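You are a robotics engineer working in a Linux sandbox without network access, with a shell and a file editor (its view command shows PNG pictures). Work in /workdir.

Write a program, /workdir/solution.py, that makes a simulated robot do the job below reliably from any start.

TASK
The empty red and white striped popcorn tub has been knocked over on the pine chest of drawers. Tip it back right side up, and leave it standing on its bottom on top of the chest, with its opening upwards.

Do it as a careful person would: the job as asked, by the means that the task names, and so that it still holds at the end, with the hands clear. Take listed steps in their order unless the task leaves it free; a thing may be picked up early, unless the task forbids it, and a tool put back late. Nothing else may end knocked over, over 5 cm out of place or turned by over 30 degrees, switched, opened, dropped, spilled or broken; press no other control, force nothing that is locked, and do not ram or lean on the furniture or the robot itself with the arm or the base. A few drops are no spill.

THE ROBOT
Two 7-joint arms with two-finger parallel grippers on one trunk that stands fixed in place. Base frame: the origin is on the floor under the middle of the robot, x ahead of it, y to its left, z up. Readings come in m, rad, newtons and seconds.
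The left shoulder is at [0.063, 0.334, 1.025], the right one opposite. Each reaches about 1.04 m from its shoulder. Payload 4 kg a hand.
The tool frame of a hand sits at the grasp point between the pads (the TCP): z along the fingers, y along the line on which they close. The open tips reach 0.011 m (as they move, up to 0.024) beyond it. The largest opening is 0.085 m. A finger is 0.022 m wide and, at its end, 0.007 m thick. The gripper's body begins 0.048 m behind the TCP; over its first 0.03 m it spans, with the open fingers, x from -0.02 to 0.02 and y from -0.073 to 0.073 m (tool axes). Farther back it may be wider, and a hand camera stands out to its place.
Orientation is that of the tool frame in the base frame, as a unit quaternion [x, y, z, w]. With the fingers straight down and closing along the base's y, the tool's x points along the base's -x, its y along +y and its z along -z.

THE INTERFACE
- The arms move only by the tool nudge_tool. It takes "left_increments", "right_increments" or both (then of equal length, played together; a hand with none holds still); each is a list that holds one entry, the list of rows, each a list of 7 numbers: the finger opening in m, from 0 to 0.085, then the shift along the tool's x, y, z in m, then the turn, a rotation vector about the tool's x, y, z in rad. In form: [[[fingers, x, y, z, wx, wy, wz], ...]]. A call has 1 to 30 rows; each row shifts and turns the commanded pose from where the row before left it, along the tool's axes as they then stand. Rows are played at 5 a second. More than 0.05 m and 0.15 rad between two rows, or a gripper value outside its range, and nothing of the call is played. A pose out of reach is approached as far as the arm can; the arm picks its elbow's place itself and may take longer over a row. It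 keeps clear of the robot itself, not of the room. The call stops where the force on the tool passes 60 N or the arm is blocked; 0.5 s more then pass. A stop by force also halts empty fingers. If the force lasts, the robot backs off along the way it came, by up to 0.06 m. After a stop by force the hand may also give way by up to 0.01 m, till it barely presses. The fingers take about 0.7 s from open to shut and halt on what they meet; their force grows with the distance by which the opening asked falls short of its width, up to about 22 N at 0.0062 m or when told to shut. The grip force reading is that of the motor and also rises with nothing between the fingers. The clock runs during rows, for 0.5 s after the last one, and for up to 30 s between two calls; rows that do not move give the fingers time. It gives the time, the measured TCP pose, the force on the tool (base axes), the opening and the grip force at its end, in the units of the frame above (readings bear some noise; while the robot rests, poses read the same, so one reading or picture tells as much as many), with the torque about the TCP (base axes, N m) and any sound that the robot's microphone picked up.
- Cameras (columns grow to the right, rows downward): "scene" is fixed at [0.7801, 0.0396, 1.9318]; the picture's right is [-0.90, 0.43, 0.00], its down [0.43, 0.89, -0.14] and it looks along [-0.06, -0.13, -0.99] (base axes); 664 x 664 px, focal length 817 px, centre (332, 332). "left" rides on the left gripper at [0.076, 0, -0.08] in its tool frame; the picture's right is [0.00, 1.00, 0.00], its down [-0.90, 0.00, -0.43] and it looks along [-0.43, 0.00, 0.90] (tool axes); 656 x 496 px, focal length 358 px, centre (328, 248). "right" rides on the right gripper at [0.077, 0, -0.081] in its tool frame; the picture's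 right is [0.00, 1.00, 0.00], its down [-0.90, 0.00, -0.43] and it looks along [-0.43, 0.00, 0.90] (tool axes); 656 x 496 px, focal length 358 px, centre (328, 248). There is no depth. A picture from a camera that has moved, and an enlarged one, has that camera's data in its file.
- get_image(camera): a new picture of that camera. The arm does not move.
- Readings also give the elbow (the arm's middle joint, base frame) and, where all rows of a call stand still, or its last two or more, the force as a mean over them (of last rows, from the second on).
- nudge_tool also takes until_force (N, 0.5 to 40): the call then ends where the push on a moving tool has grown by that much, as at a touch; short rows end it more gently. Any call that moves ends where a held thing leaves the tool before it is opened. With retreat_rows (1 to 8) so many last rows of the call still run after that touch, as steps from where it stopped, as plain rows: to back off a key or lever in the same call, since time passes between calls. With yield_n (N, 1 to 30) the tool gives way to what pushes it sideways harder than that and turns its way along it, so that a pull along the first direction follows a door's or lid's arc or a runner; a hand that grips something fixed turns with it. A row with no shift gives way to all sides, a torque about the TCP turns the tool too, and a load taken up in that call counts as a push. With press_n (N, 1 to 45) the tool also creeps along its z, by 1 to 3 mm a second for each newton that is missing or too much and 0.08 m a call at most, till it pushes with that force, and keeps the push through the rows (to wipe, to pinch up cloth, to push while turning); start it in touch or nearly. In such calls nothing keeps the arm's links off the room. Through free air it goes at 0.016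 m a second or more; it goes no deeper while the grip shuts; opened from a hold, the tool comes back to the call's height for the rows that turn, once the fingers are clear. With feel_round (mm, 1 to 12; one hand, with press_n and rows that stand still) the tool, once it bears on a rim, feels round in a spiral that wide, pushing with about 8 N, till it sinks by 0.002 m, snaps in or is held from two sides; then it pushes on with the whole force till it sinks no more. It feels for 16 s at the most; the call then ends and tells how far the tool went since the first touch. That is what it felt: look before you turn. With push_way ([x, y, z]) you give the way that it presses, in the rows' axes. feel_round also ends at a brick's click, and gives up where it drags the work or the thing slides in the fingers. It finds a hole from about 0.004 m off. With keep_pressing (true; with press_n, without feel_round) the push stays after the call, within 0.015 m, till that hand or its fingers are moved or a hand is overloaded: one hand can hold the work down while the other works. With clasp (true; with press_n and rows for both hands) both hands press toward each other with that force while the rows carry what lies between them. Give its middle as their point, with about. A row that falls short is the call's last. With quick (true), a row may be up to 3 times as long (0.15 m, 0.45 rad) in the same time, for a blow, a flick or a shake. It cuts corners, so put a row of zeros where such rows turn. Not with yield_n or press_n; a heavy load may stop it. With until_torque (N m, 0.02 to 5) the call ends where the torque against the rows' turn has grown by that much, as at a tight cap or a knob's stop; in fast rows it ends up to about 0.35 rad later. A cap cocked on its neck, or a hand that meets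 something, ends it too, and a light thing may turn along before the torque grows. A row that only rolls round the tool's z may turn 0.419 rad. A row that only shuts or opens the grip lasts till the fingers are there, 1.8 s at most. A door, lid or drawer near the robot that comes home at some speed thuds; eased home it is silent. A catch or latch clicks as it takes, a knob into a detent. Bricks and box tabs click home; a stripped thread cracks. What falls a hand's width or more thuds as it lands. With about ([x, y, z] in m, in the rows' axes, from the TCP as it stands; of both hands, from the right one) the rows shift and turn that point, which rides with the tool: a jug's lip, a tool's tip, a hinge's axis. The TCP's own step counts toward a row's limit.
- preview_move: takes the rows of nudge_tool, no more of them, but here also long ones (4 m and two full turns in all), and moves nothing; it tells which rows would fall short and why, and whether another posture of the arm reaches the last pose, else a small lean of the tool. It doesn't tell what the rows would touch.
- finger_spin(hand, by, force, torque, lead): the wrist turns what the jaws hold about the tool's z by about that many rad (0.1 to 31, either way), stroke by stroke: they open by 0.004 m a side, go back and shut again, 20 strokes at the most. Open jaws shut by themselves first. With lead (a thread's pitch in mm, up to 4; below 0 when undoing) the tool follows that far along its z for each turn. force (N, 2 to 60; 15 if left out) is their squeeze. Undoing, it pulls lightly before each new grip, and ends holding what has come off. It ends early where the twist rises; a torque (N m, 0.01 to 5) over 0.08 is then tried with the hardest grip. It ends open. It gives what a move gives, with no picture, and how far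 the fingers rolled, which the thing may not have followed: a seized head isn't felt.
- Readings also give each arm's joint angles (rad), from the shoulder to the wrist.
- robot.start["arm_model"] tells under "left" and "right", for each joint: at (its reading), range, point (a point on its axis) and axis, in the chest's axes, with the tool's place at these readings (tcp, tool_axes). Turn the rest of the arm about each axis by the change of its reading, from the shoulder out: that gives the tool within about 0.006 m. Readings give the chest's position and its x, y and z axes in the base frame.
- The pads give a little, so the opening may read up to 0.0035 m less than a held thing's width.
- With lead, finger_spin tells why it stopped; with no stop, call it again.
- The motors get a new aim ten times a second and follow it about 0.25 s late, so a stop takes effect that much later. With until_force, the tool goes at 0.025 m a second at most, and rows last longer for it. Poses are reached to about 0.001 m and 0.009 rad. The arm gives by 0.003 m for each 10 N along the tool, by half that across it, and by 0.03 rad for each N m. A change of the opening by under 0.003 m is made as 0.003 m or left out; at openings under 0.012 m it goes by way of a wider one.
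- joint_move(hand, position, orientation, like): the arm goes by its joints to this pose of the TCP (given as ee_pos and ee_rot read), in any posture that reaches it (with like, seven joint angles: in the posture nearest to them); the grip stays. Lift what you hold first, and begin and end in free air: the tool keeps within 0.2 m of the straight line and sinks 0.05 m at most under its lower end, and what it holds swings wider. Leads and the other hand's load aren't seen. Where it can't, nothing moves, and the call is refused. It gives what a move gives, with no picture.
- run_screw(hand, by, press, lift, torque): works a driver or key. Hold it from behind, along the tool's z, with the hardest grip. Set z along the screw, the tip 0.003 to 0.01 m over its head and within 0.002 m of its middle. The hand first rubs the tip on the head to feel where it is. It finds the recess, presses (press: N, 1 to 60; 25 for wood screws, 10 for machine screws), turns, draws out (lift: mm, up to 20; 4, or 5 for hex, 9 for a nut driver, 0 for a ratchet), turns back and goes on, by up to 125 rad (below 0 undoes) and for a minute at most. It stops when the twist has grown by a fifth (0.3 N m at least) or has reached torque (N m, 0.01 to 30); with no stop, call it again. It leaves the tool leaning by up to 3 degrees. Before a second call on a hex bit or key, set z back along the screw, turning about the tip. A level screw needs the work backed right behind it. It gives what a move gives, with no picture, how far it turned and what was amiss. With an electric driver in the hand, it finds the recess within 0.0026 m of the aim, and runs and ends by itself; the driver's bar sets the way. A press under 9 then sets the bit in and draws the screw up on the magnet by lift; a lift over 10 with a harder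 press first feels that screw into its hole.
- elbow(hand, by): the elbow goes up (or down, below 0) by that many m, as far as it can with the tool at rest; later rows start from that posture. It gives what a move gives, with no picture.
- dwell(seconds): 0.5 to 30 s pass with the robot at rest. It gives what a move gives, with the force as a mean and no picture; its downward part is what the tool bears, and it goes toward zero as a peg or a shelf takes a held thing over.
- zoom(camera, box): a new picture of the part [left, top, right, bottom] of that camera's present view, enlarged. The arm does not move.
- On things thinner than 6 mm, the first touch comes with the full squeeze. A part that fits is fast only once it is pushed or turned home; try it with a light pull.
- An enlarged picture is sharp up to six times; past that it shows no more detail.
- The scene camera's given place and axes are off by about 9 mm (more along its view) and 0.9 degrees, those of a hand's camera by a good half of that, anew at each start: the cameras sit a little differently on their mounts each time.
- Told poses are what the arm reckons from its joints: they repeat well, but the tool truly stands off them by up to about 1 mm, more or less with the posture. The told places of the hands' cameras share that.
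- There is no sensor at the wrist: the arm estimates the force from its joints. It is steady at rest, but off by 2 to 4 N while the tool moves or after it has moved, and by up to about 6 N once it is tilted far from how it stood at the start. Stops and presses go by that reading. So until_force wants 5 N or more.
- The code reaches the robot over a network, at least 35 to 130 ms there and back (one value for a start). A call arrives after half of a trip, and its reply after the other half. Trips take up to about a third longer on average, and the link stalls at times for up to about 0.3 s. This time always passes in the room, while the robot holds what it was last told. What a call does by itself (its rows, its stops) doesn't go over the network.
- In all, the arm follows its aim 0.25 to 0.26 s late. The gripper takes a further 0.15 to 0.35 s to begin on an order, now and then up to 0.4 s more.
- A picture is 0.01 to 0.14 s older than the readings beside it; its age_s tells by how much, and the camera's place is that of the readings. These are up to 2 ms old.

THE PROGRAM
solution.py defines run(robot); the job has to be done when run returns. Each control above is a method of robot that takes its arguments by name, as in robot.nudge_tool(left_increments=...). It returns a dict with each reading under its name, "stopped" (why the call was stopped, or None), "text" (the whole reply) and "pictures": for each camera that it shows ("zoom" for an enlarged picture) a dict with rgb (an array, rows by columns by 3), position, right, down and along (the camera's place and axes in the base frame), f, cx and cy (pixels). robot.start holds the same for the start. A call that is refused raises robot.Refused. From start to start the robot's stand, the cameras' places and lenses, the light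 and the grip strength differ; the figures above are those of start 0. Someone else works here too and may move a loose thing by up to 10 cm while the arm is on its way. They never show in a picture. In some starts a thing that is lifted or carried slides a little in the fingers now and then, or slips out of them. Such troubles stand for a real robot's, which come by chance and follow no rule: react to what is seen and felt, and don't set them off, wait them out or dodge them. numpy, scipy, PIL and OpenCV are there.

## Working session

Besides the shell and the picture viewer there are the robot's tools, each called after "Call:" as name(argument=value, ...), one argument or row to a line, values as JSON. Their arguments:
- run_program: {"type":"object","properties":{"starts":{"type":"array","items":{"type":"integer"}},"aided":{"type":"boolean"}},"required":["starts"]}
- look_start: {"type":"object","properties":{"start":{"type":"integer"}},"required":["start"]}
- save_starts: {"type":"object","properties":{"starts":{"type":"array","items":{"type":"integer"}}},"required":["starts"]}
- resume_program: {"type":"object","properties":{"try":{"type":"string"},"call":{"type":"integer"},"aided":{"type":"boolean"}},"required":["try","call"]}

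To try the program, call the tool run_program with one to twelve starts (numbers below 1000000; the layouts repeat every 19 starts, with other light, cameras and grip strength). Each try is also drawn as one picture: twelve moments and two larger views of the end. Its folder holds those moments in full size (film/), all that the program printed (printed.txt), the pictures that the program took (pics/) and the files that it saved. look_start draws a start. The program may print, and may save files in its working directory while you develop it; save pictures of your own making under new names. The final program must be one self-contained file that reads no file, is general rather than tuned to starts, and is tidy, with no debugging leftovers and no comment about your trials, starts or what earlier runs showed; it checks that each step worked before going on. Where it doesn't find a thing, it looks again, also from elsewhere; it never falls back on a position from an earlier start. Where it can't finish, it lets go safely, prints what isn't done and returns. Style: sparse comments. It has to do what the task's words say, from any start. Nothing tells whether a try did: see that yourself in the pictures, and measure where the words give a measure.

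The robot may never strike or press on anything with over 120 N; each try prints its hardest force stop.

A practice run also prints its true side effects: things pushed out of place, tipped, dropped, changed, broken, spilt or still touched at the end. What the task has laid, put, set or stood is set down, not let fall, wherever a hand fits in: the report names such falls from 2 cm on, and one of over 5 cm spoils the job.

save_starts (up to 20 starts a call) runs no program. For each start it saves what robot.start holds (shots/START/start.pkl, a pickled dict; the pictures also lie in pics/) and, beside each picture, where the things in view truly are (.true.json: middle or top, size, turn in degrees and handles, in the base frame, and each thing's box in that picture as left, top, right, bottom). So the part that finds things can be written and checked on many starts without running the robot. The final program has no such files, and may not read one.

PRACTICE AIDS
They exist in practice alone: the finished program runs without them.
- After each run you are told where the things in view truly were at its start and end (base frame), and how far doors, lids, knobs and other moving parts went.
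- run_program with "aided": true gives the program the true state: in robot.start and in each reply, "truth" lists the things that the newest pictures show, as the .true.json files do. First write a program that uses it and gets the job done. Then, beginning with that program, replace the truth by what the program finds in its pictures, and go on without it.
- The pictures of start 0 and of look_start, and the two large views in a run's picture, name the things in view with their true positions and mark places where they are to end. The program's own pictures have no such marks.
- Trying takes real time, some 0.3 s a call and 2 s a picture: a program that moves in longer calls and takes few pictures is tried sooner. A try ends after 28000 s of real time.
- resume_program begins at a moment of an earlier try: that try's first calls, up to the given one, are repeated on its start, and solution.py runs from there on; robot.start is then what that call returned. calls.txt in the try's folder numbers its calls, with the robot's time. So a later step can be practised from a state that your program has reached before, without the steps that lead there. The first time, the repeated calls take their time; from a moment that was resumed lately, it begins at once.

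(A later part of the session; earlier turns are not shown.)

View /workdir/v/s.png

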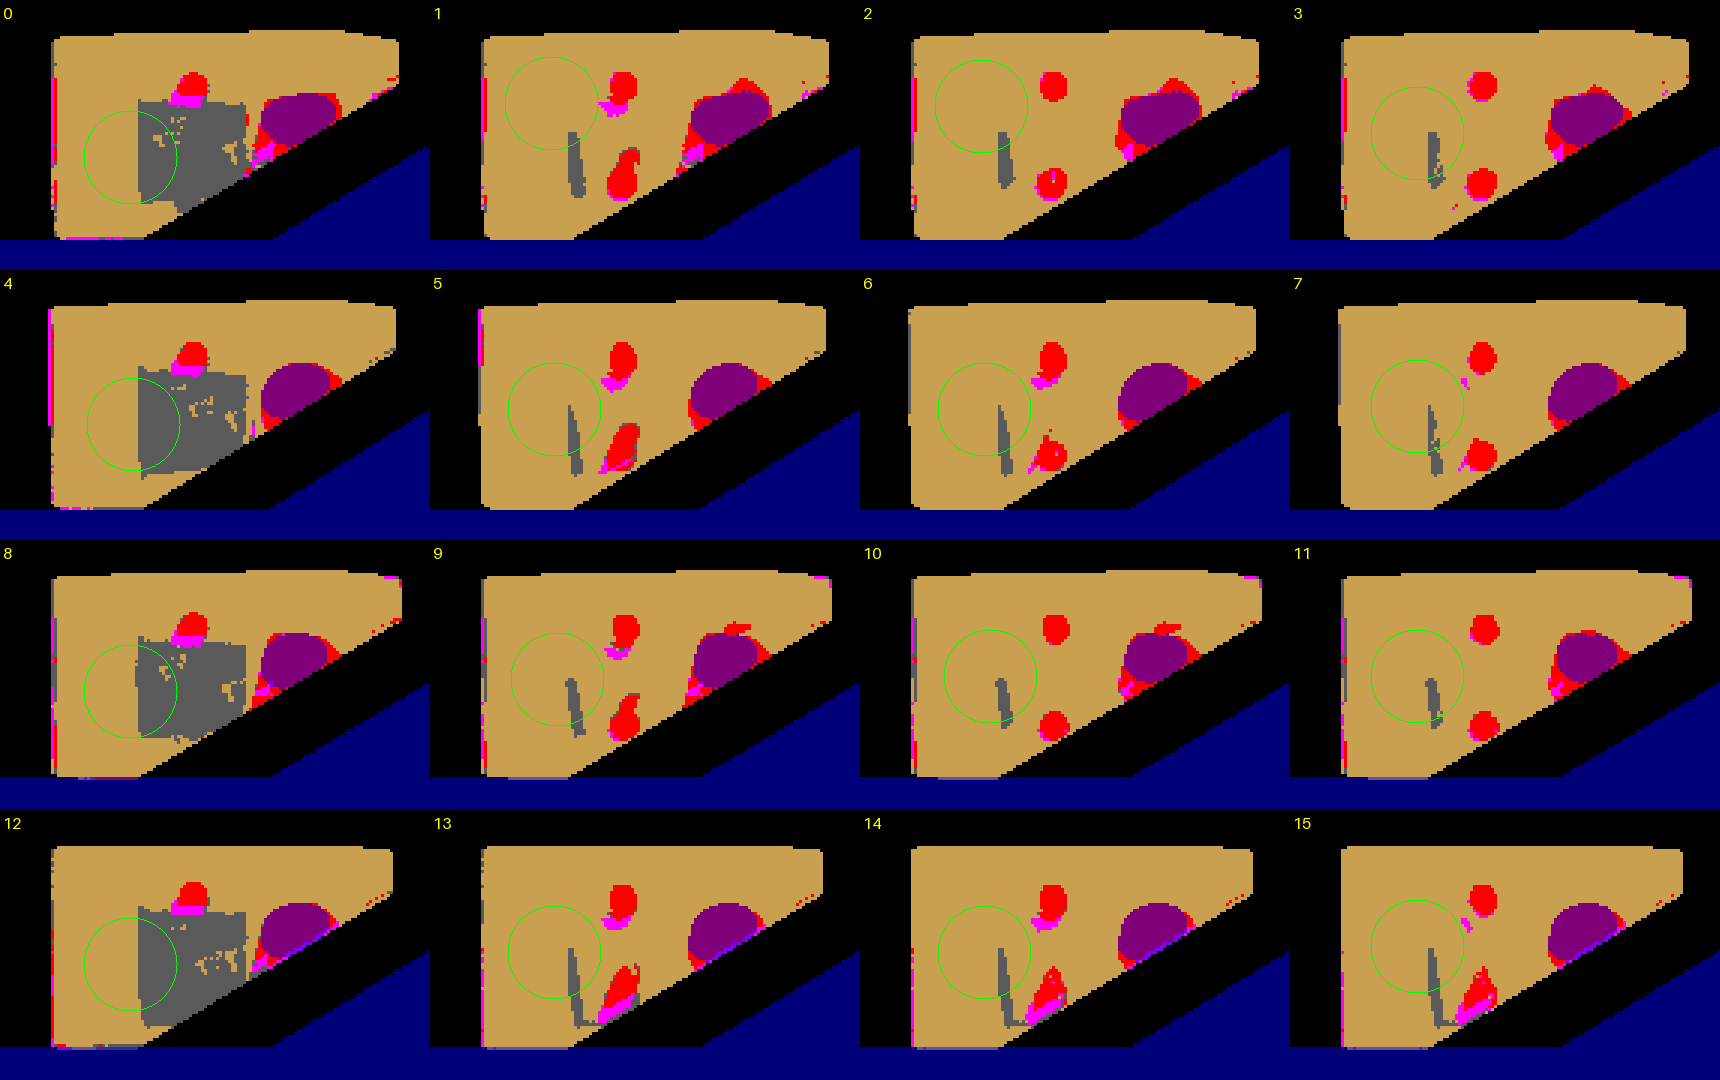

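```bash
cd /workdir && ls && ls dev && wc -l dev/p*.py && cat dev/p1_vision.py
```

```text
dev
pics
runs
shots
solution.py
start0
v
aided1.py
build.sh
collect.py
common.py
full.py
m1.py
p1_vision.py
p2_top.py
p3_job.py
sheet.py
stats.py
t1.py
t2.py
t3.py
t4.py
vis.py
  300 dev/p1_vision.py
  101 dev/p2_top.py
  412 dev/p3_job.py
  813 total
"""Stand a knocked-over popcorn tub upright on the chest of drawers."""
import itertools
import math
from dataclasses import dataclass

import cv2
import numpy as np
from scipy.optimize import least_squares
from scipy.spatial.transform import Rotation

UP = np.array([0.0, 0.0, 1.0])

# The tub: a tapered wall with a rolled rim, in metres.
HEIGHT = 0.135
BASE_R = 0.0637
WALL_R = 0.0803
RIM_R = 0.083
STRIPE = 0.010
WALL = ((0.0, BASE_R), (0.1315, WALL_R))
RIM = ((0.133, RIM_R), (0.137, RIM_R - 0.001))
TAPER = math.atan2(WALL_R - BASE_R, HEIGHT)

# Expected mounting error of each camera: shift (m) and turn (rad) along its own axes.
HAND_MOUNT = np.array([0.0035, 0.0035, 0.006, 0.0055, 0.0055, 0.0055])
MOUNT_ERROR = {"scene": 1.7 * HAND_MOUNT, "left": HAND_MOUNT, "right": HAND_MOUNT}

# The pinch on the rim: one finger inside, one outside, the hand leaning along the rim.
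PINCH_R = 0.076
PINCH_DEPTH = 0.012
PINCH_LEANS = np.radians([45, -45, 35, -35])
PINCH_OPENING = 0.05
HELD_WIDTHS = (0.002, 0.016)
STANDOFF = 0.12
LIFT = 0.03

# The hand and wrist as spheres in the tool frame: x, y, z, radius.
HAND = np.array([
    [0, 0.028, 0.008, 0.014], [0, -0.028, 0.008, 0.014], [0, 0.042, -0.045, 0.026], [0, -0.042, -0.045, 0.026],
    [0, 0, -0.09, 0.045], [0.077, 0, -0.088, 0.028], [-0.045, 0, -0.11, 0.026], [0, 0, -0.14, 0.048],
    [0.052, 0, -0.17, 0.045], [0, 0, -0.2, 0.048], [0, 0, -0.255, 0.05], [0, 0, -0.31, 0.06]])

ATTEMPTS = 5


class Setback(Exception):
    """A step did not work as planned."""


def unit(v):
    return np.asarray(v, float) / max(np.linalg.norm(v), 1e-12)


def turn(rotvec):
    return Rotation.from_rotvec(rotvec).as_matrix()


def across(axis):
    """Two unit vectors square to the axis, the first as far upward as it can be."""
    ref = UP if abs(axis[2]) < 0.97 else np.array([-1.0, 0.0, 0.0])
    first = unit(ref - axis * (ref @ axis))
    return first, np.cross(axis, first)


def disc(radius):
    size = 2 * max(1, round(radius)) + 1
    return cv2.getStructuringElement(cv2.MORPH_ELLIPSE, (size, size))


def thin_out(points, count):
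    if len(points) <= count:
        return points
    return points[np.linspace(0, len(points) - 1, count).astype(int)]


@dataclass
class Tub:
    centre: np.ndarray
    axis: np.ndarray

    def rings(self, *heights_and_radii, count=48):
        first, second = across(self.axis)
        angles = np.linspace(0, 2 * np.pi, count, endpoint=False)[:, None]
        spokes = np.cos(angles) * first + np.sin(angles) * second
        return [self.centre + (h - HEIGHT / 2) * self.axis + r * spokes for h, r in heights_and_radii]

    def ends(self):
        return np.vstack(self.rings(WALL[0], (HEIGHT, RIM_R)))

    def lowest(self):
        return np.vstack(self.rings(*WALL))[:, 2].min()

    def tilt(self):
        return math.acos(np.clip(self.axis[2], -1, 1))

    def carried(self, old, new):
        """The pose after the hand that holds it has gone from one pose to another."""
        rotation = new[1] @ old[1].T
        return Tub(new[0] + rotation @ (self.centre - old[0]), rotation @ self.axis)

    def distance(self, points):
        """Roughly how far the points lie from the tub, taken as a solid."""
        along = (points - self.centre) @ self.axis
        radial = np.linalg.norm(points - self.centre - along[..., None] * self.axis, axis=-1)
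        return np.hypot(np.maximum(abs(along) - HEIGHT / 2, 0), np.maximum(radial - RIM_R, 0))

    def shifted_from(self, other):
        return np.linalg.norm(self.centre - other.centre) + HEIGHT / 2 * np.linalg.norm(self.axis - other.axis)


class View:
    """One picture, sorted by colour."""

    def __init__(self, camera, picture, robot_spheres=()):
        self.camera = camera
        self.robot_spheres = robot_spheres
        self.position = np.array(picture["position"], float)
        self.axes = np.array([picture["right"], picture["down"], picture["along"]], float)
        self.f = picture["f"]
        self.middle = np.array([picture["cx"], picture["cy"]]) - 0.5
        rgb = cv2.GaussianBlur(picture["rgb"].astype(np.float32), (0, 0), 0.7)
        self.size = np.array(rgb.shape[1::-1])
        r, g, b = np.moveaxis(rgb, 2, 0)
        hue, sat, value = np.moveaxis(cv2.cvtColor(rgb / 255, cv2.COLOR_RGB2HSV), 2, 0)
        self.red = ((r - g) - np.maximum(g - b, 0) > 0.30 * r + 5) & (r > b)
        self.pale = (sat < 0.45) & (value > 0.2) & ~self.red
        woody = (hue > 21) & (hue < 48) & (value > 0.06)
        strong = sat[woody & (sat > 0.55)]
        self.pine = woody & (sat > (np.median(strong) if strong.size else 0.66) - 0.11)
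        self.lit = value > 0.22
        self.backdrop = self.pine | ((hue > 170) & (hue < 230) & (sat > 0.68) & (value > 0.06))

    def frame(self, mount):
        return self.position + mount[:3] @ self.axes, turn(mount[3:]) @ self.axes

    def project(self, points, frame):
        local = (points - frame[0]) @ frame[1].T
        return self.middle + self.f * local[..., :2] / np.maximum(local[..., 2:], 0.01)

    def sample(self, mask, pixels):
        """The mask's values at these pixels, false outside the picture."""
        pixels = np.round(pixels).astype(int)
        column, row = np.moveaxis(np.clip(pixels, 0, self.size - 1), -1, 0)
        return (mask[row, column] > 0) & ((pixels >= 0) & (pixels < self.size)).all(-1)

    def ray(self, pixel):
        return unit(np.append((pixel - self.middle) / self.f, 1) @ self.axes)


class Sighting:
    """The red stripes and the nearby backdrop's edge in one view, as pixels."""

    def __init__(self, view, near):
        self.view = view
        self.scale = view.f / max(np.linalg.norm(near - view.position) - 0.02, 0.08)
        self.found = False
        reach = disc(min(STRIPE * self.scale, 30))
        red = view.red.astype(np.uint8)
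        closed = cv2.morphologyEx(red, cv2.MORPH_CLOSE, reach, borderType=cv2.BORDER_CONSTANT, borderValue=0)
        between = (closed > 0) & view.pale
        count, labels = cv2.connectedComponents(cv2.dilate(closed, disc(0.003 * self.scale)))
        votes = np.bincount(labels[between], minlength=count)
        if votes.max() < 6e-4 * self.scale ** 2:
            return
        between &= labels == votes.argmax()
        gap = cv2.distanceTransform((~between).astype(np.uint8), cv2.DIST_L2, 3)
        red &= (labels == votes.argmax()) & (gap < 2 * STRIPE * self.scale)
        contours = cv2.findContours(red, cv2.RETR_EXTERNAL, cv2.CHAIN_APPROX_NONE)[0]
        if not contours:
            return
        edge = np.vstack(contours)
        hull = cv2.convexHull(edge)
        filled = cv2.fillConvexPoly(np.zeros_like(red), hull, 1)
        self.area = cv2.contourArea(hull)
        self.middle = np.argwhere(filled).mean(0)[::-1]
        self.stripes = thin_out(edge[:, 0].astype(float), 200)
        corners = hull[:, 0].astype(float)
        self.corners = corners[((corners > 2) & (corners < view.size - 3)).all(1)]

        backdrop = cv2.morphologyEx(view.backdrop.astype(np.uint8), cv2.MORPH_OPEN, disc(1))
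        border = (backdrop > cv2.erode(backdrop, disc(1)))
        away = cv2.distanceTransform(1 - filled, cv2.DIST_L2, 3)
        rows, columns = np.nonzero(border & (away > 0) & (away < 0.16 * self.scale))
        order = np.argsort(np.arctan2(rows - self.middle[1], columns - self.middle[0]))
        self.border = np.column_stack([columns, rows]).astype(float)[order]
        self.found = True

    def focus(self, tub, mount, margin, count):
        """Keep the backdrop's edge where it runs within the margin of the tub's outline."""
        outline = self.view.project(tub.ends(), self.view.frame(mount))
        close = outside(self.border, outline) < margin * self.scale
        self.outline = thin_out(self.border[close], count)

    def gaps(self, tub, mount):
        """Signed distances in metres, positive where a pixel contradicts the pose."""
        view = self.view
        frame = view.frame(mount)
        base, printed, *rim = view.project(np.array(tub.rings(*WALL, *RIM)), frame)
        wall, rim = np.vstack([base, printed]), np.vstack(rim)
        stripes = outside(self.stripes, wall)
        along = (frame[0] - tub.centre) @ tub.axis
        if abs(along) > HEIGHT / 2:
            stripes = np.maximum(stripes, -outside(self.stripes, rim if along > 0 else base))
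        corners = outside(self.corners, wall)
        outline = -np.minimum(outside(self.outline, wall), outside(self.outline, rim))
        return (stripes + 0.5) / self.scale, (corners + 0.5) / self.scale, (outline + 1.0) / self.scale


def outside(points, shape):
    """How far each point lies outside the convex hull of the shape."""
    hull = shape[cv2.convexHull(shape.astype(np.float32), returnPoints=False)[:, 0]]
    edges = np.roll(hull, -1, 0) - hull
    normals = edges[:, ::-1] * [1, -1] / (np.linalg.norm(edges, axis=1, keepdims=True) + 1e-12)
    return (points @ normals.T - (normals * hull).sum(1)).max(1)


def soften(gap, width):
    """Contradictions count with a long tail; slack, which any occluder causes, counts little."""
    x = gap / width
    wrong = np.sqrt(4 * np.log1p(x * x / 4))
    return np.where(x > 0, wrong, x / np.sqrt(1 + x * x))


class Eyes:
    """Fits the tub's pose to several views, and with it the cameras' mounting errors."""

    def __init__(self):
        self.forget()

    def forget(self):
        self.mounts = {camera: np.zeros(6) for camera in MOUNT_ERROR}

    def frame(self, view):
        return view.frame(self.mounts[view.camera])

    def refine(self, sightings, tub, widths, calibrate=False, steps=12, hold=0.1):
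        cameras = sorted({s.view.camera for s in sightings}) if calibrate else []
        first, second = across(tub.axis)

        def unpack(x):
            mounts = dict(self.mounts)
            mounts.update({c: x[5 + 6 * i:11 + 6 * i] * MOUNT_ERROR[c] for i, c in enumerate(cameras)})
            return Tub(tub.centre + 0.01 * x[:3], unit(tub.axis + 0.15 * (x[3] * first + x[4] * second))), mounts

        def residuals(x, width):
            pose, mounts = unpack(x)
            parts = [x[:5] * 0.01 / hold, x[5:]]
            for s in sightings:
                stripes, corners, outline = s.gaps(pose, mounts[s.view.camera])
                parts += [0.5 * soften(np.maximum(stripes, 0), width), 0.5 * soften(corners, width),
                          0.5 * soften(outline, width)]
            return np.concatenate(parts)

        x = np.concatenate([np.zeros(5)] + [self.mounts[c] / MOUNT_ERROR[c] for c in cameras])
        for width in widths:
            pose, mounts = unpack(x)
            for s in sightings:
                s.focus(pose, mounts[s.view.camera], 3 * width, 150)
            x = least_squares(residuals, x, args=(width,), max_nfev=steps, ftol=1e-3, xtol=1e-3).x
        pose, self.mounts = unpack(x)
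        return pose

    def misfit(self, sighting, tub, tolerance=0.003):
        """The share of the pixels that contradict the pose."""
        mount = self.mounts[sighting.view.camera]
        sighting.focus(tub, mount, tolerance, 300)
        stripes, corners, outline = sighting.gaps(tub, mount)
        return ((stripes > tolerance).sum() + (outline > tolerance).sum()) / (len(stripes) + len(outline))

    def rough_place(self, sightings):
        """Where the lines of sight meet, with the stripes' apparent size as a weak range."""
        weights, pulls = np.zeros((3, 3)), np.zeros(3)
        for s in sightings:
            ray = s.view.ray(s.middle)
            distance = s.view.f * math.sqrt(HEIGHT * (BASE_R + WALL_R) / s.area)
            weight = np.eye(3) - 0.995 * np.outer(ray, ray)
            weights += weight
            pulls += weight @ (s.view.position + distance * ray)
        return np.linalg.solve(weights, pulls)

    def agreeing(self, sightings):
        """The largest group of sightings whose lines of sight meet."""
        for size in range(len(sightings), 1, -1):
            for group in itertools.combinations(sightings, size):
                place = self.rough_place(group)
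                if all(np.linalg.norm(np.cross(place - s.view.position, s.view.ray(s.middle))) < 0.05 for s in group):
                    return list(group)
        return []

    def explains(self, sightings, tub, tolerance):
        """Whether the pose fits at least two views, and all but one."""
        good = sum(self.misfit(s, tub, tolerance) < 0.12 for s in sightings)
        return good >= max(2, len(sightings) - 1)

    def search(self, sightings):
        """The best of the poses refined from seeds in all directions."""
        centre = self.rough_place(sightings)
        seeds = [UP, -UP] + [np.array([math.cos(a), math.sin(a), 0.12]) for a in np.arange(8) * np.pi / 4]
        seeds += [np.array([math.cos(a), math.sin(a), 1.0]) for a in np.arange(4) * np.pi / 2]
        poses = [self.refine(sightings, Tub(centre, unit(axis)), (0.012, 0.005), steps=8) for axis in seeds]
        return min(poses, key=lambda pose: sum(self.misfit(s, pose, 0.006) for s in sightings))
```

```bash
cd /workdir && cat dev/p2_top.py dev/p3_job.py
```

```text
class ChestTop:
    """A map of the chest's top: its outline, and where it is bare."""

    CELL = 0.004
    LAYERS = np.array([0.005, 0.015, 0.11])
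    UNSEEN, BARE, TAKEN = 0, 1, 2

    def __init__(self, eyes, overhead, tub):
        self.eyes = eyes
        self.height = tub.lowest()
        self.origin = tub.centre[:2] - [0.7, 0.7]
        self.xy = self.origin + self.CELL * np.moveaxis(np.mgrid[:260, :350], 0, -1)
        self.state = np.full((len(self.LAYERS), *self.xy.shape[:2]), self.UNSEEN)

        pixels = overhead.project(self.points(0.0), eyes.frame(overhead))
        pine = overhead.sample(overhead.pine, pixels).astype(np.uint8)
        count, labels = cv2.connectedComponents(cv2.morphologyEx(pine, cv2.MORPH_OPEN, disc(2)))
        near = np.linalg.norm(self.xy - tub.centre[:2], axis=-1) < 0.125
        votes = np.bincount(labels[near & (labels > 0)], minlength=count)
        cells = np.argwhere(np.isin(labels, np.flatnonzero(votes > 50)))
        if len(cells) * self.CELL ** 2 < 0.015:
            raise Setback("the top of the chest was not seen")
        hull = cv2.convexHull(cells[:, ::-1].astype(np.int32))
        self.outline = cv2.fillConvexPoly(np.zeros_like(pine), hull, 1) > 0
        self.front, self.back = self.origin[0] + self.CELL * np.percentile(cells[:, 0], [0.3, 99.7])

    def points(self, above):
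        return np.dstack([self.xy, np.full(self.xy.shape[:2], self.height + above)])

    def read(self, grid, points):
        index = np.round((points[..., :2] - self.origin) / self.CELL).astype(int)
        index = np.clip(index, 0, np.array(grid.shape) - 1)
        return grid[index[..., 0], index[..., 1]]

    def distance_to(self, cells):
        return self.CELL * cv2.distanceTransform((~cells).astype(np.uint8), cv2.DIST_L2, cv2.DIST_MASK_PRECISE)

    def known_things(self, view, frame, tub):
        """The pixels that the tub or the robot may cover."""
        mask = np.zeros(view.red.shape, np.uint8)
        outline = view.project(np.vstack(tub.rings((-0.004, BASE_R + 0.004), (HEIGHT + 0.006, RIM_R + 0.004))), frame)
        cv2.fillConvexPoly(mask, cv2.convexHull(outline.astype(np.int32)), 1)
        for *centre, radius in view.robot_spheres:
            depth = (centre - frame[0]) @ frame[1][2]
            if depth > radius:
                middle = view.project(np.array(centre), frame).astype(int)
                cv2.circle(mask, middle.tolist(), int(1.4 * view.f * radius / depth), 1, -1)
        return mask > 0

    def update(self, views, tub):
        """A point is empty if any view sees the backdrop through it; else what covers it stands there."""
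        points = np.array([self.points(above)[self.outline] for above in self.LAYERS])
        empty = np.zeros(points.shape[:2], bool)
        covered = np.zeros(points.shape[:2], int)
        for view in views:
            frame = self.eyes.frame(view)
            pixels = view.project(points, frame)
            rays = points - frame[0]
            ahead = rays @ frame[1][2] > 0.02
            landing = frame[0] + rays * (self.height - frame[0][2]) / np.minimum(rays[..., 2:], -1e-3)
            other = view.lit & ~view.backdrop & ~self.known_things(view, frame, tub)
            empty |= ahead & view.sample(cv2.erode(view.backdrop.astype(np.uint8), disc(1)), pixels)
            covered += ahead & view.sample(other, pixels) & self.read(self.outline, landing)
        old = self.state[:, self.outline]
        taken = covered > (old == self.BARE)
        self.state[:, self.outline] = np.where(empty, self.BARE, np.where(taken, self.TAKEN, old))

        def solid(cells, radius):
            return cv2.morphologyEx(cells.astype(np.uint8), cv2.MORPH_OPEN, disc(radius / self.CELL)) > 0

        low = solid(self.state[0] == self.TAKEN, 0.008) | solid(self.state[1] == self.TAKEN, 0.004)
        tall = solid(low & (self.state[2] != self.BARE), 0.024)
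        unseen = solid((self.state[1] == self.UNSEEN) & self.outline, 0.008)
        self.beyond = self.distance_to(self.outline)
        self.inside = self.distance_to(~self.outline)
        x = self.xy[..., 0]
        self.to_tall = self.distance_to(tall | (x > self.back) | ((self.beyond > 0.09) & (x > self.front)))
        self.room = np.minimum(np.minimum(self.distance_to(low), self.inside - 0.012) - BASE_R, self.to_tall - RIM_R)
        self.sure_room = np.minimum(self.room, self.distance_to(unseen) - BASE_R)

    def merit(self, tub):
        trip = np.linalg.norm(self.xy - tub.centre[:2], axis=-1)
        return np.minimum(self.room, 0.025) + 0.4 * np.clip(self.sure_room, -0.02, 0.015) - 0.06 * trip

    def best_place(self, tub):
        """Where the tub would stand farthest from the edges and from other things."""
        cell = np.unravel_index(self.merit(tub).argmax(), self.room.shape)
        if self.room[cell] < -0.008:
            raise Setback("there is no room for the tub on the chest")
        return self.xy[cell]

    def suits(self, tub):
        merit = self.merit(tub)
        return self.read(merit, tub.centre) > merit.max() - 0.008

    def clearance(self, centres, radii):
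        """How far spheres stay from tall things and from the top with the low things on it."""
        over = np.maximum(centres[..., 2] - self.height - 0.02, 0)
        return np.minimum(self.read(self.to_tall, centres), np.hypot(over, self.read(self.beyond, centres))) - radii


def hand_spheres(positions, rotations):
    return positions[..., None, :] + HAND[:, :3] @ np.swapaxes(rotations, -1, -2)


class Arm:
    """One arm, moved through lists of poses (position, rotation matrix) in the base frame."""

    def __init__(self, robot, side, readings):
        self.robot, self.side, self.readings = robot, side, readings
        self.opening = min(readings[f"{side}_width"], 0.085)
        model = robot.start["arm_model"][side]
        shoulder, elbow, wrist = np.array(model["point"])[[1, 3, 5]]
        self.shoulder = readings["chest position"] + shoulder @ np.array(readings["chest axes"])
        self.span = np.linalg.norm(elbow - shoulder) + np.linalg.norm(wrist - elbow)
        self.roll_sign = np.sign((model["tcp"] - wrist) @ model["axis"][6])
        position, rotation = self.pose
        picture = robot.start["pictures"][side]
        self.camera_place = (picture["position"] - position) @ rotation
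        self.camera_axes = np.array([picture["right"], picture["down"], picture["along"]]) @ rotation

    @property
    def pose(self):
        return (np.array(self.readings[f"{self.side}_ee_pos"]),
                Rotation.from_quat(self.readings[f"{self.side}_ee_rot"]).as_matrix())

    @property
    def holds(self):
        return self.opening == 0 and HELD_WIDTHS[0] < self.readings[f"{self.side}_width"] < HELD_WIDTHS[1]

    def spheres(self):
        hand = np.column_stack([hand_spheres(*self.pose), HAND[:, 3]])
        return np.vstack([hand, np.linspace(hand[-1], [*self.readings[f"{self.side}_elbow"], 0.06], 6)])

    def camera_pose(self, eye, target, down=UP):
        along = unit(target - eye)
        down = unit(down - along * (down @ along))
        rotation = Rotation.from_matrix(np.column_stack([np.cross(down, along), down, along]) @ self.camera_axes)
        return eye - rotation.apply(self.camera_place), rotation.as_matrix()

    def rows(self, poses, step, swing):
        position, rotation = self.pose
        rows = []
        for goal, goal_rotation in poses:
            rotvec = Rotation.from_matrix(rotation.T @ goal_rotation).as_rotvec()
            count = max(1, math.ceil(np.linalg.norm(goal - position) / step), math.ceil(np.linalg.norm(rotvec) / swing))
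            for _ in range(count):
                rows.append(np.concatenate([[self.opening], (goal - position) / count @ rotation, rotvec / count]).tolist())
                rotation = rotation @ turn(rotvec / count)
            position = goal
        return rows

    def play(self, rows, **options):
        """Returns why the arm was stopped, if it was."""
        for first in range(0, len(rows), 30):
            reply = self.robot.nudge_tool(**{f"{self.side}_increments": [rows[first:first + 30]]}, **options)
            self.readings.update(reply)
            if reply["stopped"]:
                return reply["stopped"]
        return None

    def reaches(self, poses):
        reply = self.robot.preview_move(**{f"{self.side}_increments": [self.rows(poses, 1.0, 2.0)]})
        return "would fall short" not in reply["text"]

    def move(self, poses, step=0.035, swing=0.12, slack=0.008):
        stopped = self.play(self.rows(poses, step, swing))
        if stopped or np.linalg.norm(self.pose[0] - poses[-1][0]) > slack:
            raise Setback(f"the {self.side} arm did not get there ({stopped or 'it fell short'})")

    def shift(self, by, **options):
        position, rotation = self.pose
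        self.move([(position + by, rotation)], **options)

    def set_fingers(self, opening):
        self.opening = opening
        self.play([[opening, 0, 0, 0, 0, 0, 0]] * 2)

    def routes(self, goal):
        """Straight ways to a pose, rolling either way round; the one that suits the last joint comes first."""
        position, rotation = self.pose
        normal = np.cross(rotation[:, 2], goal[1][:, 2])
        swing = unit(normal) * math.atan2(np.linalg.norm(normal), rotation[:, 2] @ goal[1][:, 2])
        roll = Rotation.from_matrix((turn(swing) @ rotation).T @ goal[1]).as_rotvec()[2]
        rolls = [roll, roll - math.copysign(2 * np.pi, roll)]
        if abs(roll) > 2:
            last_joint = self.readings[f"{self.side}_joint angles"][6]
            rolls.sort(key=lambda r: abs(last_joint + self.roll_sign * r))
        return [[(position + s * (goal[0] - position), turn(s * swing) @ rotation @ turn(s * r * UP))
                 for s in np.linspace(0, 1, 2 + int(abs(r) / 1.2))[1:]] for r in rolls]

    def travel(self, goal, onward=()):
        """Goes to a pose in free air, and on from there; returns False if that is out of reach."""
        for route in self.routes(goal):
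            if self.reaches(route + list(onward)):
                self.move(route + list(onward), slack=0.02)
                return True
        return False


def pinches(tub):
    """Hand poses that straddle the rim, with the camera on the side of the tub's wall."""
    first, second = across(tub.axis)
    for clock in np.radians(np.arange(0, 360, 15)):
        radial = math.cos(clock) * first + math.sin(clock) * second
        outward = radial * math.cos(TAPER) - tub.axis * math.sin(TAPER)
        inward = -tub.axis * math.cos(TAPER) - radial * math.sin(TAPER)
        position = tub.centre + (HEIGHT / 2 - PINCH_DEPTH) * tub.axis + PINCH_R * radial
        for lean in PINCH_LEANS:
            z = inward * math.cos(lean) + np.cross(radial, tub.axis) * math.sin(lean)
            y = outward * np.sign(np.cross(outward, z) @ inward)
            awkward = 0.3 * math.sin(tub.tilt()) * (1 - math.cos(clock)) + 0.3 * abs(abs(lean) - PINCH_LEANS[0])
            yield (position, np.column_stack([np.cross(y, z), y, z])), awkward


class Tipping:
    """The tub's ways from its pose to upright over a place, just clear of the top, one for each spin."""

    SPINS = np.radians(np.arange(-150, 151, 10))

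    def __init__(self, tub, place, top):
        self.tub = tub
        share = np.linspace(0, 1, 7)
        self.tilts = tub.tilt() * (1 - share)
        raising = turn(np.outer(share, unit(np.cross(tub.axis, UP)) * tub.tilt()))
        self.turns = np.array([turn(np.outer(share, spin * UP)) @ raising for spin in self.SPINS])
        xy = tub.centre[:2] + np.outer(0.18 + 0.82 * share ** 1.5, place - tub.centre[:2])
        z = [top.height + LIFT - Tub(np.zeros(3), r @ tub.axis).lowest() for r in raising]
        self.centres = np.column_stack([xy, z])

    def hand_paths(self, grip):
        """The hand's positions and rotations by spin and step; the last two steps set down and let go."""
        positions = self.centres + self.turns @ (grip[0] - self.tub.centre)
        rotations = self.turns @ grip[1]
        down = positions[:, -1:] - LIFT * UP
        away = down + backward(rotations[:, -1:])
        return (np.concatenate([positions, down, away], 1),
                np.concatenate([rotations, rotations[:, -1:], rotations[:, -1:]], 1))


def backward(rotation):
    """The shift that draws the fingers off the rim."""
    return -STANDOFF * rotation[..., 2] + 0.01 * UP


class Job:
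    def __init__(self, robot):
        self.robot = robot
        self.eyes = Eyes()
        readings = dict(robot.start)
        self.arms = {side: Arm(robot, side, readings) for side in ("left", "right")}
        self.worker = self.watcher = self.top = self.overhead = self.tub = None
        self.at_rim = False

    # Looking

    def view(self, camera, picture):
        return View(camera, picture, np.vstack([arm.spheres() for arm in self.arms.values()]))

    def picture(self, camera, near=None):
        if camera != "scene" or near is None:
            return self.view(camera, self.robot.get_image(camera=camera)["pictures"][camera])
        whole = self.view(camera, self.robot.start["pictures"][camera])
        middle = np.clip(whole.project(near, self.eyes.frame(whole)), 0, whole.size)
        half = 0.24 * whole.f / np.linalg.norm(near - whole.position)
        box = np.clip([middle - half, middle + half], 0, whole.size).astype(int).ravel().tolist()
        return self.view(camera, self.robot.zoom(camera=camera, box=box)["pictures"]["zoom"])

    def look(self, near):
        views = [self.picture(camera, near) for camera in ("right", "left", "scene")]
        return views, self.sight(views, near)

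    @staticmethod
    def sight(views, near):
        return [s for s in (Sighting(view, near) for view in views) if s.found]

    def find(self):
        """The tub's rough pose, from the cameras as they stand or else turned to other parts of the room."""
        ahead = np.array([0.8, 0.0, 0.75])
        for aim in (None, ahead, ahead + [0, -0.35, 0], ahead + [0, 0.35, 0]):
            if aim is not None:
                for arm in self.arms.values():
                    arm.travel(arm.camera_pose(arm.shoulder * [0, 0.6, 1] + [0.42, 0, 0.1], aim))
            views = [self.picture(camera) for camera in ("scene", "right", "left")]
            sightings = self.eyes.agreeing(self.sight(views, ahead))
            if sightings:
                tub = self.eyes.search(sightings)
                if self.eyes.explains(sightings, tub, 0.015):
                    return tub
        raise Setback("the tub was not found")

    def track(self, expected):
        """Looks with all cameras and returns the tub's pose, wherever it has got to near the expected one."""
        views, sightings = self.look(expected.centre)
        if len(sightings) >= 2:
            tub = self.eyes.refine(sightings, expected, (0.008, 0.003, 0.0015))
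            if not self.eyes.explains(sightings, tub, 0.005):
                sightings = self.eyes.agreeing(sightings) or sightings
                tub = self.eyes.refine(sightings, self.eyes.search(sightings), (0.003, 0.0015))
            if self.eyes.explains(sightings, tub, 0.005):
                self.tub = tub
                self.top.update(views, tub)
                return sightings
        raise Setback("the tub is not where it should be")

    def survey(self):
        """Measures the tub and the top around it from the front and from above; returns the sightings."""
        if self.top is None:
            tub = self.find()
            near_side = "right" if (tub.centre + 0.2 * tub.axis)[1] < 0 else "left"
            self.worker = self.arms[near_side]
            self.watcher = self.arms["left" if near_side == "right" else "right"]
            mouth = tub.axis * [1, 1, 0]
            aside = np.sign(self.watcher.shoulder[1])
            self.watcher.travel(self.watcher.camera_pose(tub.centre + [-0.38, 0.18 * aside, 0.18], tub.centre + 0.04 * mouth))
            sightings = self.look(tub.centre)[1]
            if len(sightings) < 2:
                raise Setback("the tub is not where it was first seen")
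            self.tub = self.eyes.refine(sightings, tub, (0.012, 0.005))
            self.overhead = self.tub.centre + 0.075 * mouth + [-0.055, 0, 0.3]
        self.worker.opening = 0.085
        for lean in (0.0, 0.04, 0.08):
            pose = self.worker.camera_pose(self.overhead - [lean / 4, 0, 0], self.overhead + [lean, 0, -0.3], np.array([-1.0, 0, 0]))
            if self.worker.travel((pose[0] - [0.12, 0, -0.03], pose[1]), [pose]):
                break
        else:
            raise Setback("the hand cannot get above the tub")
        views, sightings = self.look(self.tub.centre)
        sightings = self.eyes.agreeing(sightings)
        if not sightings:
            raise Setback("the tub is not on the chest")
        tub = self.eyes.refine(sightings, self.eyes.search(sightings), (0.006, 0.003, 0.0015), calibrate=True)
        if not self.eyes.explains(sightings, tub, 0.004):
            self.eyes.forget()
            raise Setback("the pictures do not agree on the tub's pose")
        if self.top is None:
            self.top = ChestTop(self.eyes, next(v for v in views if v.camera == self.worker.side), tub)
        if abs(tub.lowest() - self.top.height) > 0.05:
            raise Setback("the tub is not on the chest")
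        self.tub = tub
        self.top.update(views, tub)
        return sightings

    def stands(self):
        tub = self.tub
        return (tub.tilt() < math.radians(4) and abs(tub.lowest() - self.top.height) < 0.01
                and self.top.read(self.top.inside, tub.centre) > BASE_R)

    # Planning

    def strain(self, positions, rotations):
        """A cost for each path of the hand, for closeness to things and to the end of its reach."""
        centres = hand_spheres(positions, rotations)
        other = self.watcher.spheres()
        to_other = (np.linalg.norm(centres[..., None, :] - other[:, :3], axis=-1) - other[:, 3]).min(-1) - HAND[:, 3]
        clearance = np.minimum(self.top.clearance(centres, HAND[:, 3]), to_other - 0.02).min((-1, -2))
        arm = centres[..., -1, :] - self.worker.shoulder
        spare = self.worker.span - np.linalg.norm(arm, axis=-1).max(-1)
        folded = ((arm * rotations[..., 2]).sum(-1) < -0.15).any(-1)
        cost = 25 * np.maximum(0.04 - clearance, 0) + 10 * np.maximum(0.07 - spare, 0)
        return np.where((clearance < 0.003) | (spare < 0.008) | folded, np.inf, cost)

    def tippings(self, tipping, grip):
        """The feasible ways of tipping with this grip as (cost, poses), cheapest first."""
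        positions, rotations = tipping.hand_paths(grip)
        costs = self.strain(positions, rotations) + 0.2 * abs(tipping.SPINS)
        return [(costs[i], list(zip(positions[i], rotations[i]))) for i in np.argsort(costs) if np.isfinite(costs[i])]

    def before_chest(self, position):
        return np.array([min(position[0], self.top.front - 0.08), position[1], self.top.height + 0.25])

    def plan_pinch(self):
        """The way to a pinch from which the arm can do all the rest, and that pinch."""
        tipping = Tipping(self.tub, self.top.best_place(self.tub), self.top)
        options = []
        for grip, awkward in pinches(self.tub):
            ready = grip[0] + backward(grip[1])
            way_in = np.linspace(self.before_chest(ready), ready, 5)
            if (self.tub.distance(hand_spheres(way_in, grip[1])) - HAND[:, 3]).min() < 0.01:
                continue
            cost = awkward + self.strain(np.vstack([way_in, grip[0]]), grip[1][None])
            if np.isfinite(cost):
                options += [(cost + more, way_in, grip, path) for more, path in self.tippings(tipping, grip)[:6:2]]
        for _, way_in, grip, path in sorted(options, key=lambda option: option[0])[:30]:
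            for route in self.worker.routes((way_in[0], grip[1])):
                route.append((way_in[-1], grip[1]))
                if self.worker.reaches(route + [grip] + path):
                    return route, grip
        raise Setback("the rim cannot be reached")

    # Acting

    def pinch_rim(self, earlier):
        route, grip = self.plan_pinch()
        planned = self.tub
        self.worker.opening = PINCH_OPENING
        self.worker.move(route)
        sightings = self.track(planned)
        if self.tub.shifted_from(planned) > 0.025:
            raise Setback("the tub was moved")
        if all(self.eyes.misfit(s, self.tub, 0.012) < 0.12 for s in earlier):
            sightings = sightings + [s for s in earlier if s.view.camera == self.worker.side]
        rise = planned.lowest() - self.top.height
        measured = self.tub = self.eyes.refine(sightings, self.tub, (0.003, 0.001), calibrate=True)
        self.top.height = measured.lowest() - rise
        grip = min((pinch for pinch, _ in pinches(measured)),
                   key=lambda pinch: np.linalg.norm(pinch[1] - grip[1]))
        self.at_rim = True
        self.worker.move([(grip[0] + backward(grip[1]) * 0.6, grip[1]), grip], step=0.014, slack=0.004)
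        self.track(measured)
        if self.tub.shifted_from(measured) > 0.01:
            raise Setback("the tub was moved")
        self.worker.set_fingers(0.0)
        if not self.worker.holds:
            raise Setback("the fingers missed the rim")

    def carry(self, poses, **options):
        before = self.worker.pose
        try:
            self.worker.move(poses, **options)
        finally:
            self.tub = self.tub.carried(before, self.worker.pose)
        self.check_hold()

    def check_hold(self):
        if self.worker.holds:
            self.track(self.tub)
        if not self.worker.holds:
            raise Setback("the tub slipped out of the fingers")

    def tip_up(self):
        """Turns the tub upright over a free place, looking on the way how it sits in the fingers."""
        for _ in range(6):
            tipping = Tipping(self.tub, self.top.best_place(self.tub), self.top)
            paths = (path for _, path in self.tippings(tipping, self.worker.pose)[:8])
            path = next((path for path in paths if self.worker.reaches(path[:-1])), None)
            if path is None:
                raise Setback("the tub cannot be turned upright from here")
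            self.carry(path[:4] if self.tub.tilt() > 1.0 else path[:-2], step=0.02, swing=0.09)
            if self.tub.tilt() < math.radians(4) and self.top.suits(self.tub):
                return
        raise Setback("the tub does not stay upright in the fingers")

    def lower(self):
        """Lowers the held tub until it touches; returns its height above the top."""
        start, rotation = before = self.worker.pose
        gap = self.tub.lowest() - self.top.height
        if gap > 0.014:
            self.worker.play(self.worker.rows([(start - (gap - 0.01) * UP, rotation)], 0.008, 0.1))
        if self.worker.holds:
            self.worker.play(self.worker.rows([(start - (gap + 0.008) * UP, rotation)], 0.002, 0.1), until_force=6)
        self.tub = self.tub.carried(before, self.worker.pose)

    def set_down(self):
        for _ in range(3):
            self.tip_up()
            for _ in range(2):
                self.lower()
                self.check_hold()
                if self.tub.lowest() < self.top.height + 0.006:
                    break
            if self.tub.lowest() < self.top.height + 0.006 and self.tub.tilt() < math.radians(10):
                return
        raise Setback("the tub does not come to rest on the top")

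    def let_go(self):
        """Opens the fingers, with the tub resting on something, and draws them off the rim."""
        if self.worker.holds and self.tub.lowest() > self.top.height + 0.006:
            self.lower()
        if self.worker.opening == 0:
            self.worker.set_fingers(PINCH_OPENING - 0.01)
        self.at_rim = False
        self.worker.shift(backward(self.worker.pose[1]), step=0.016, slack=0.03)

    def withdraw(self):
        if self.at_rim:
            self.let_go()
        if self.top is not None:
            position = self.worker.pose[0]
            self.worker.shift(self.before_chest(position) - position, slack=0.06)

    def attempt(self):
        sightings = self.survey()
        if self.stands():
            return
        self.pinch_rim(sightings)
        self.set_down()
        self.let_go()
        self.track(self.tub)
        if not self.stands():
            raise Setback("the tub did not stay standing")


def run(robot):
    job = Job(robot)
    for _ in range(ATTEMPTS):
        try:
            job.attempt()
            trouble = None
        except (Setback, robot.Refused) as error:
            trouble = error
            print(f"Setback: {trouble}")
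        try:
            job.withdraw()
        except (Setback, robot.Refused) as error:
            print(f"While withdrawing: {error}")
        if trouble is None:
            print("The tub stands upright on the chest.")
            return
        robot.dwell(seconds=1)
    print(f"Not done: the tub does not stand upright on the chest ({trouble}).")
```

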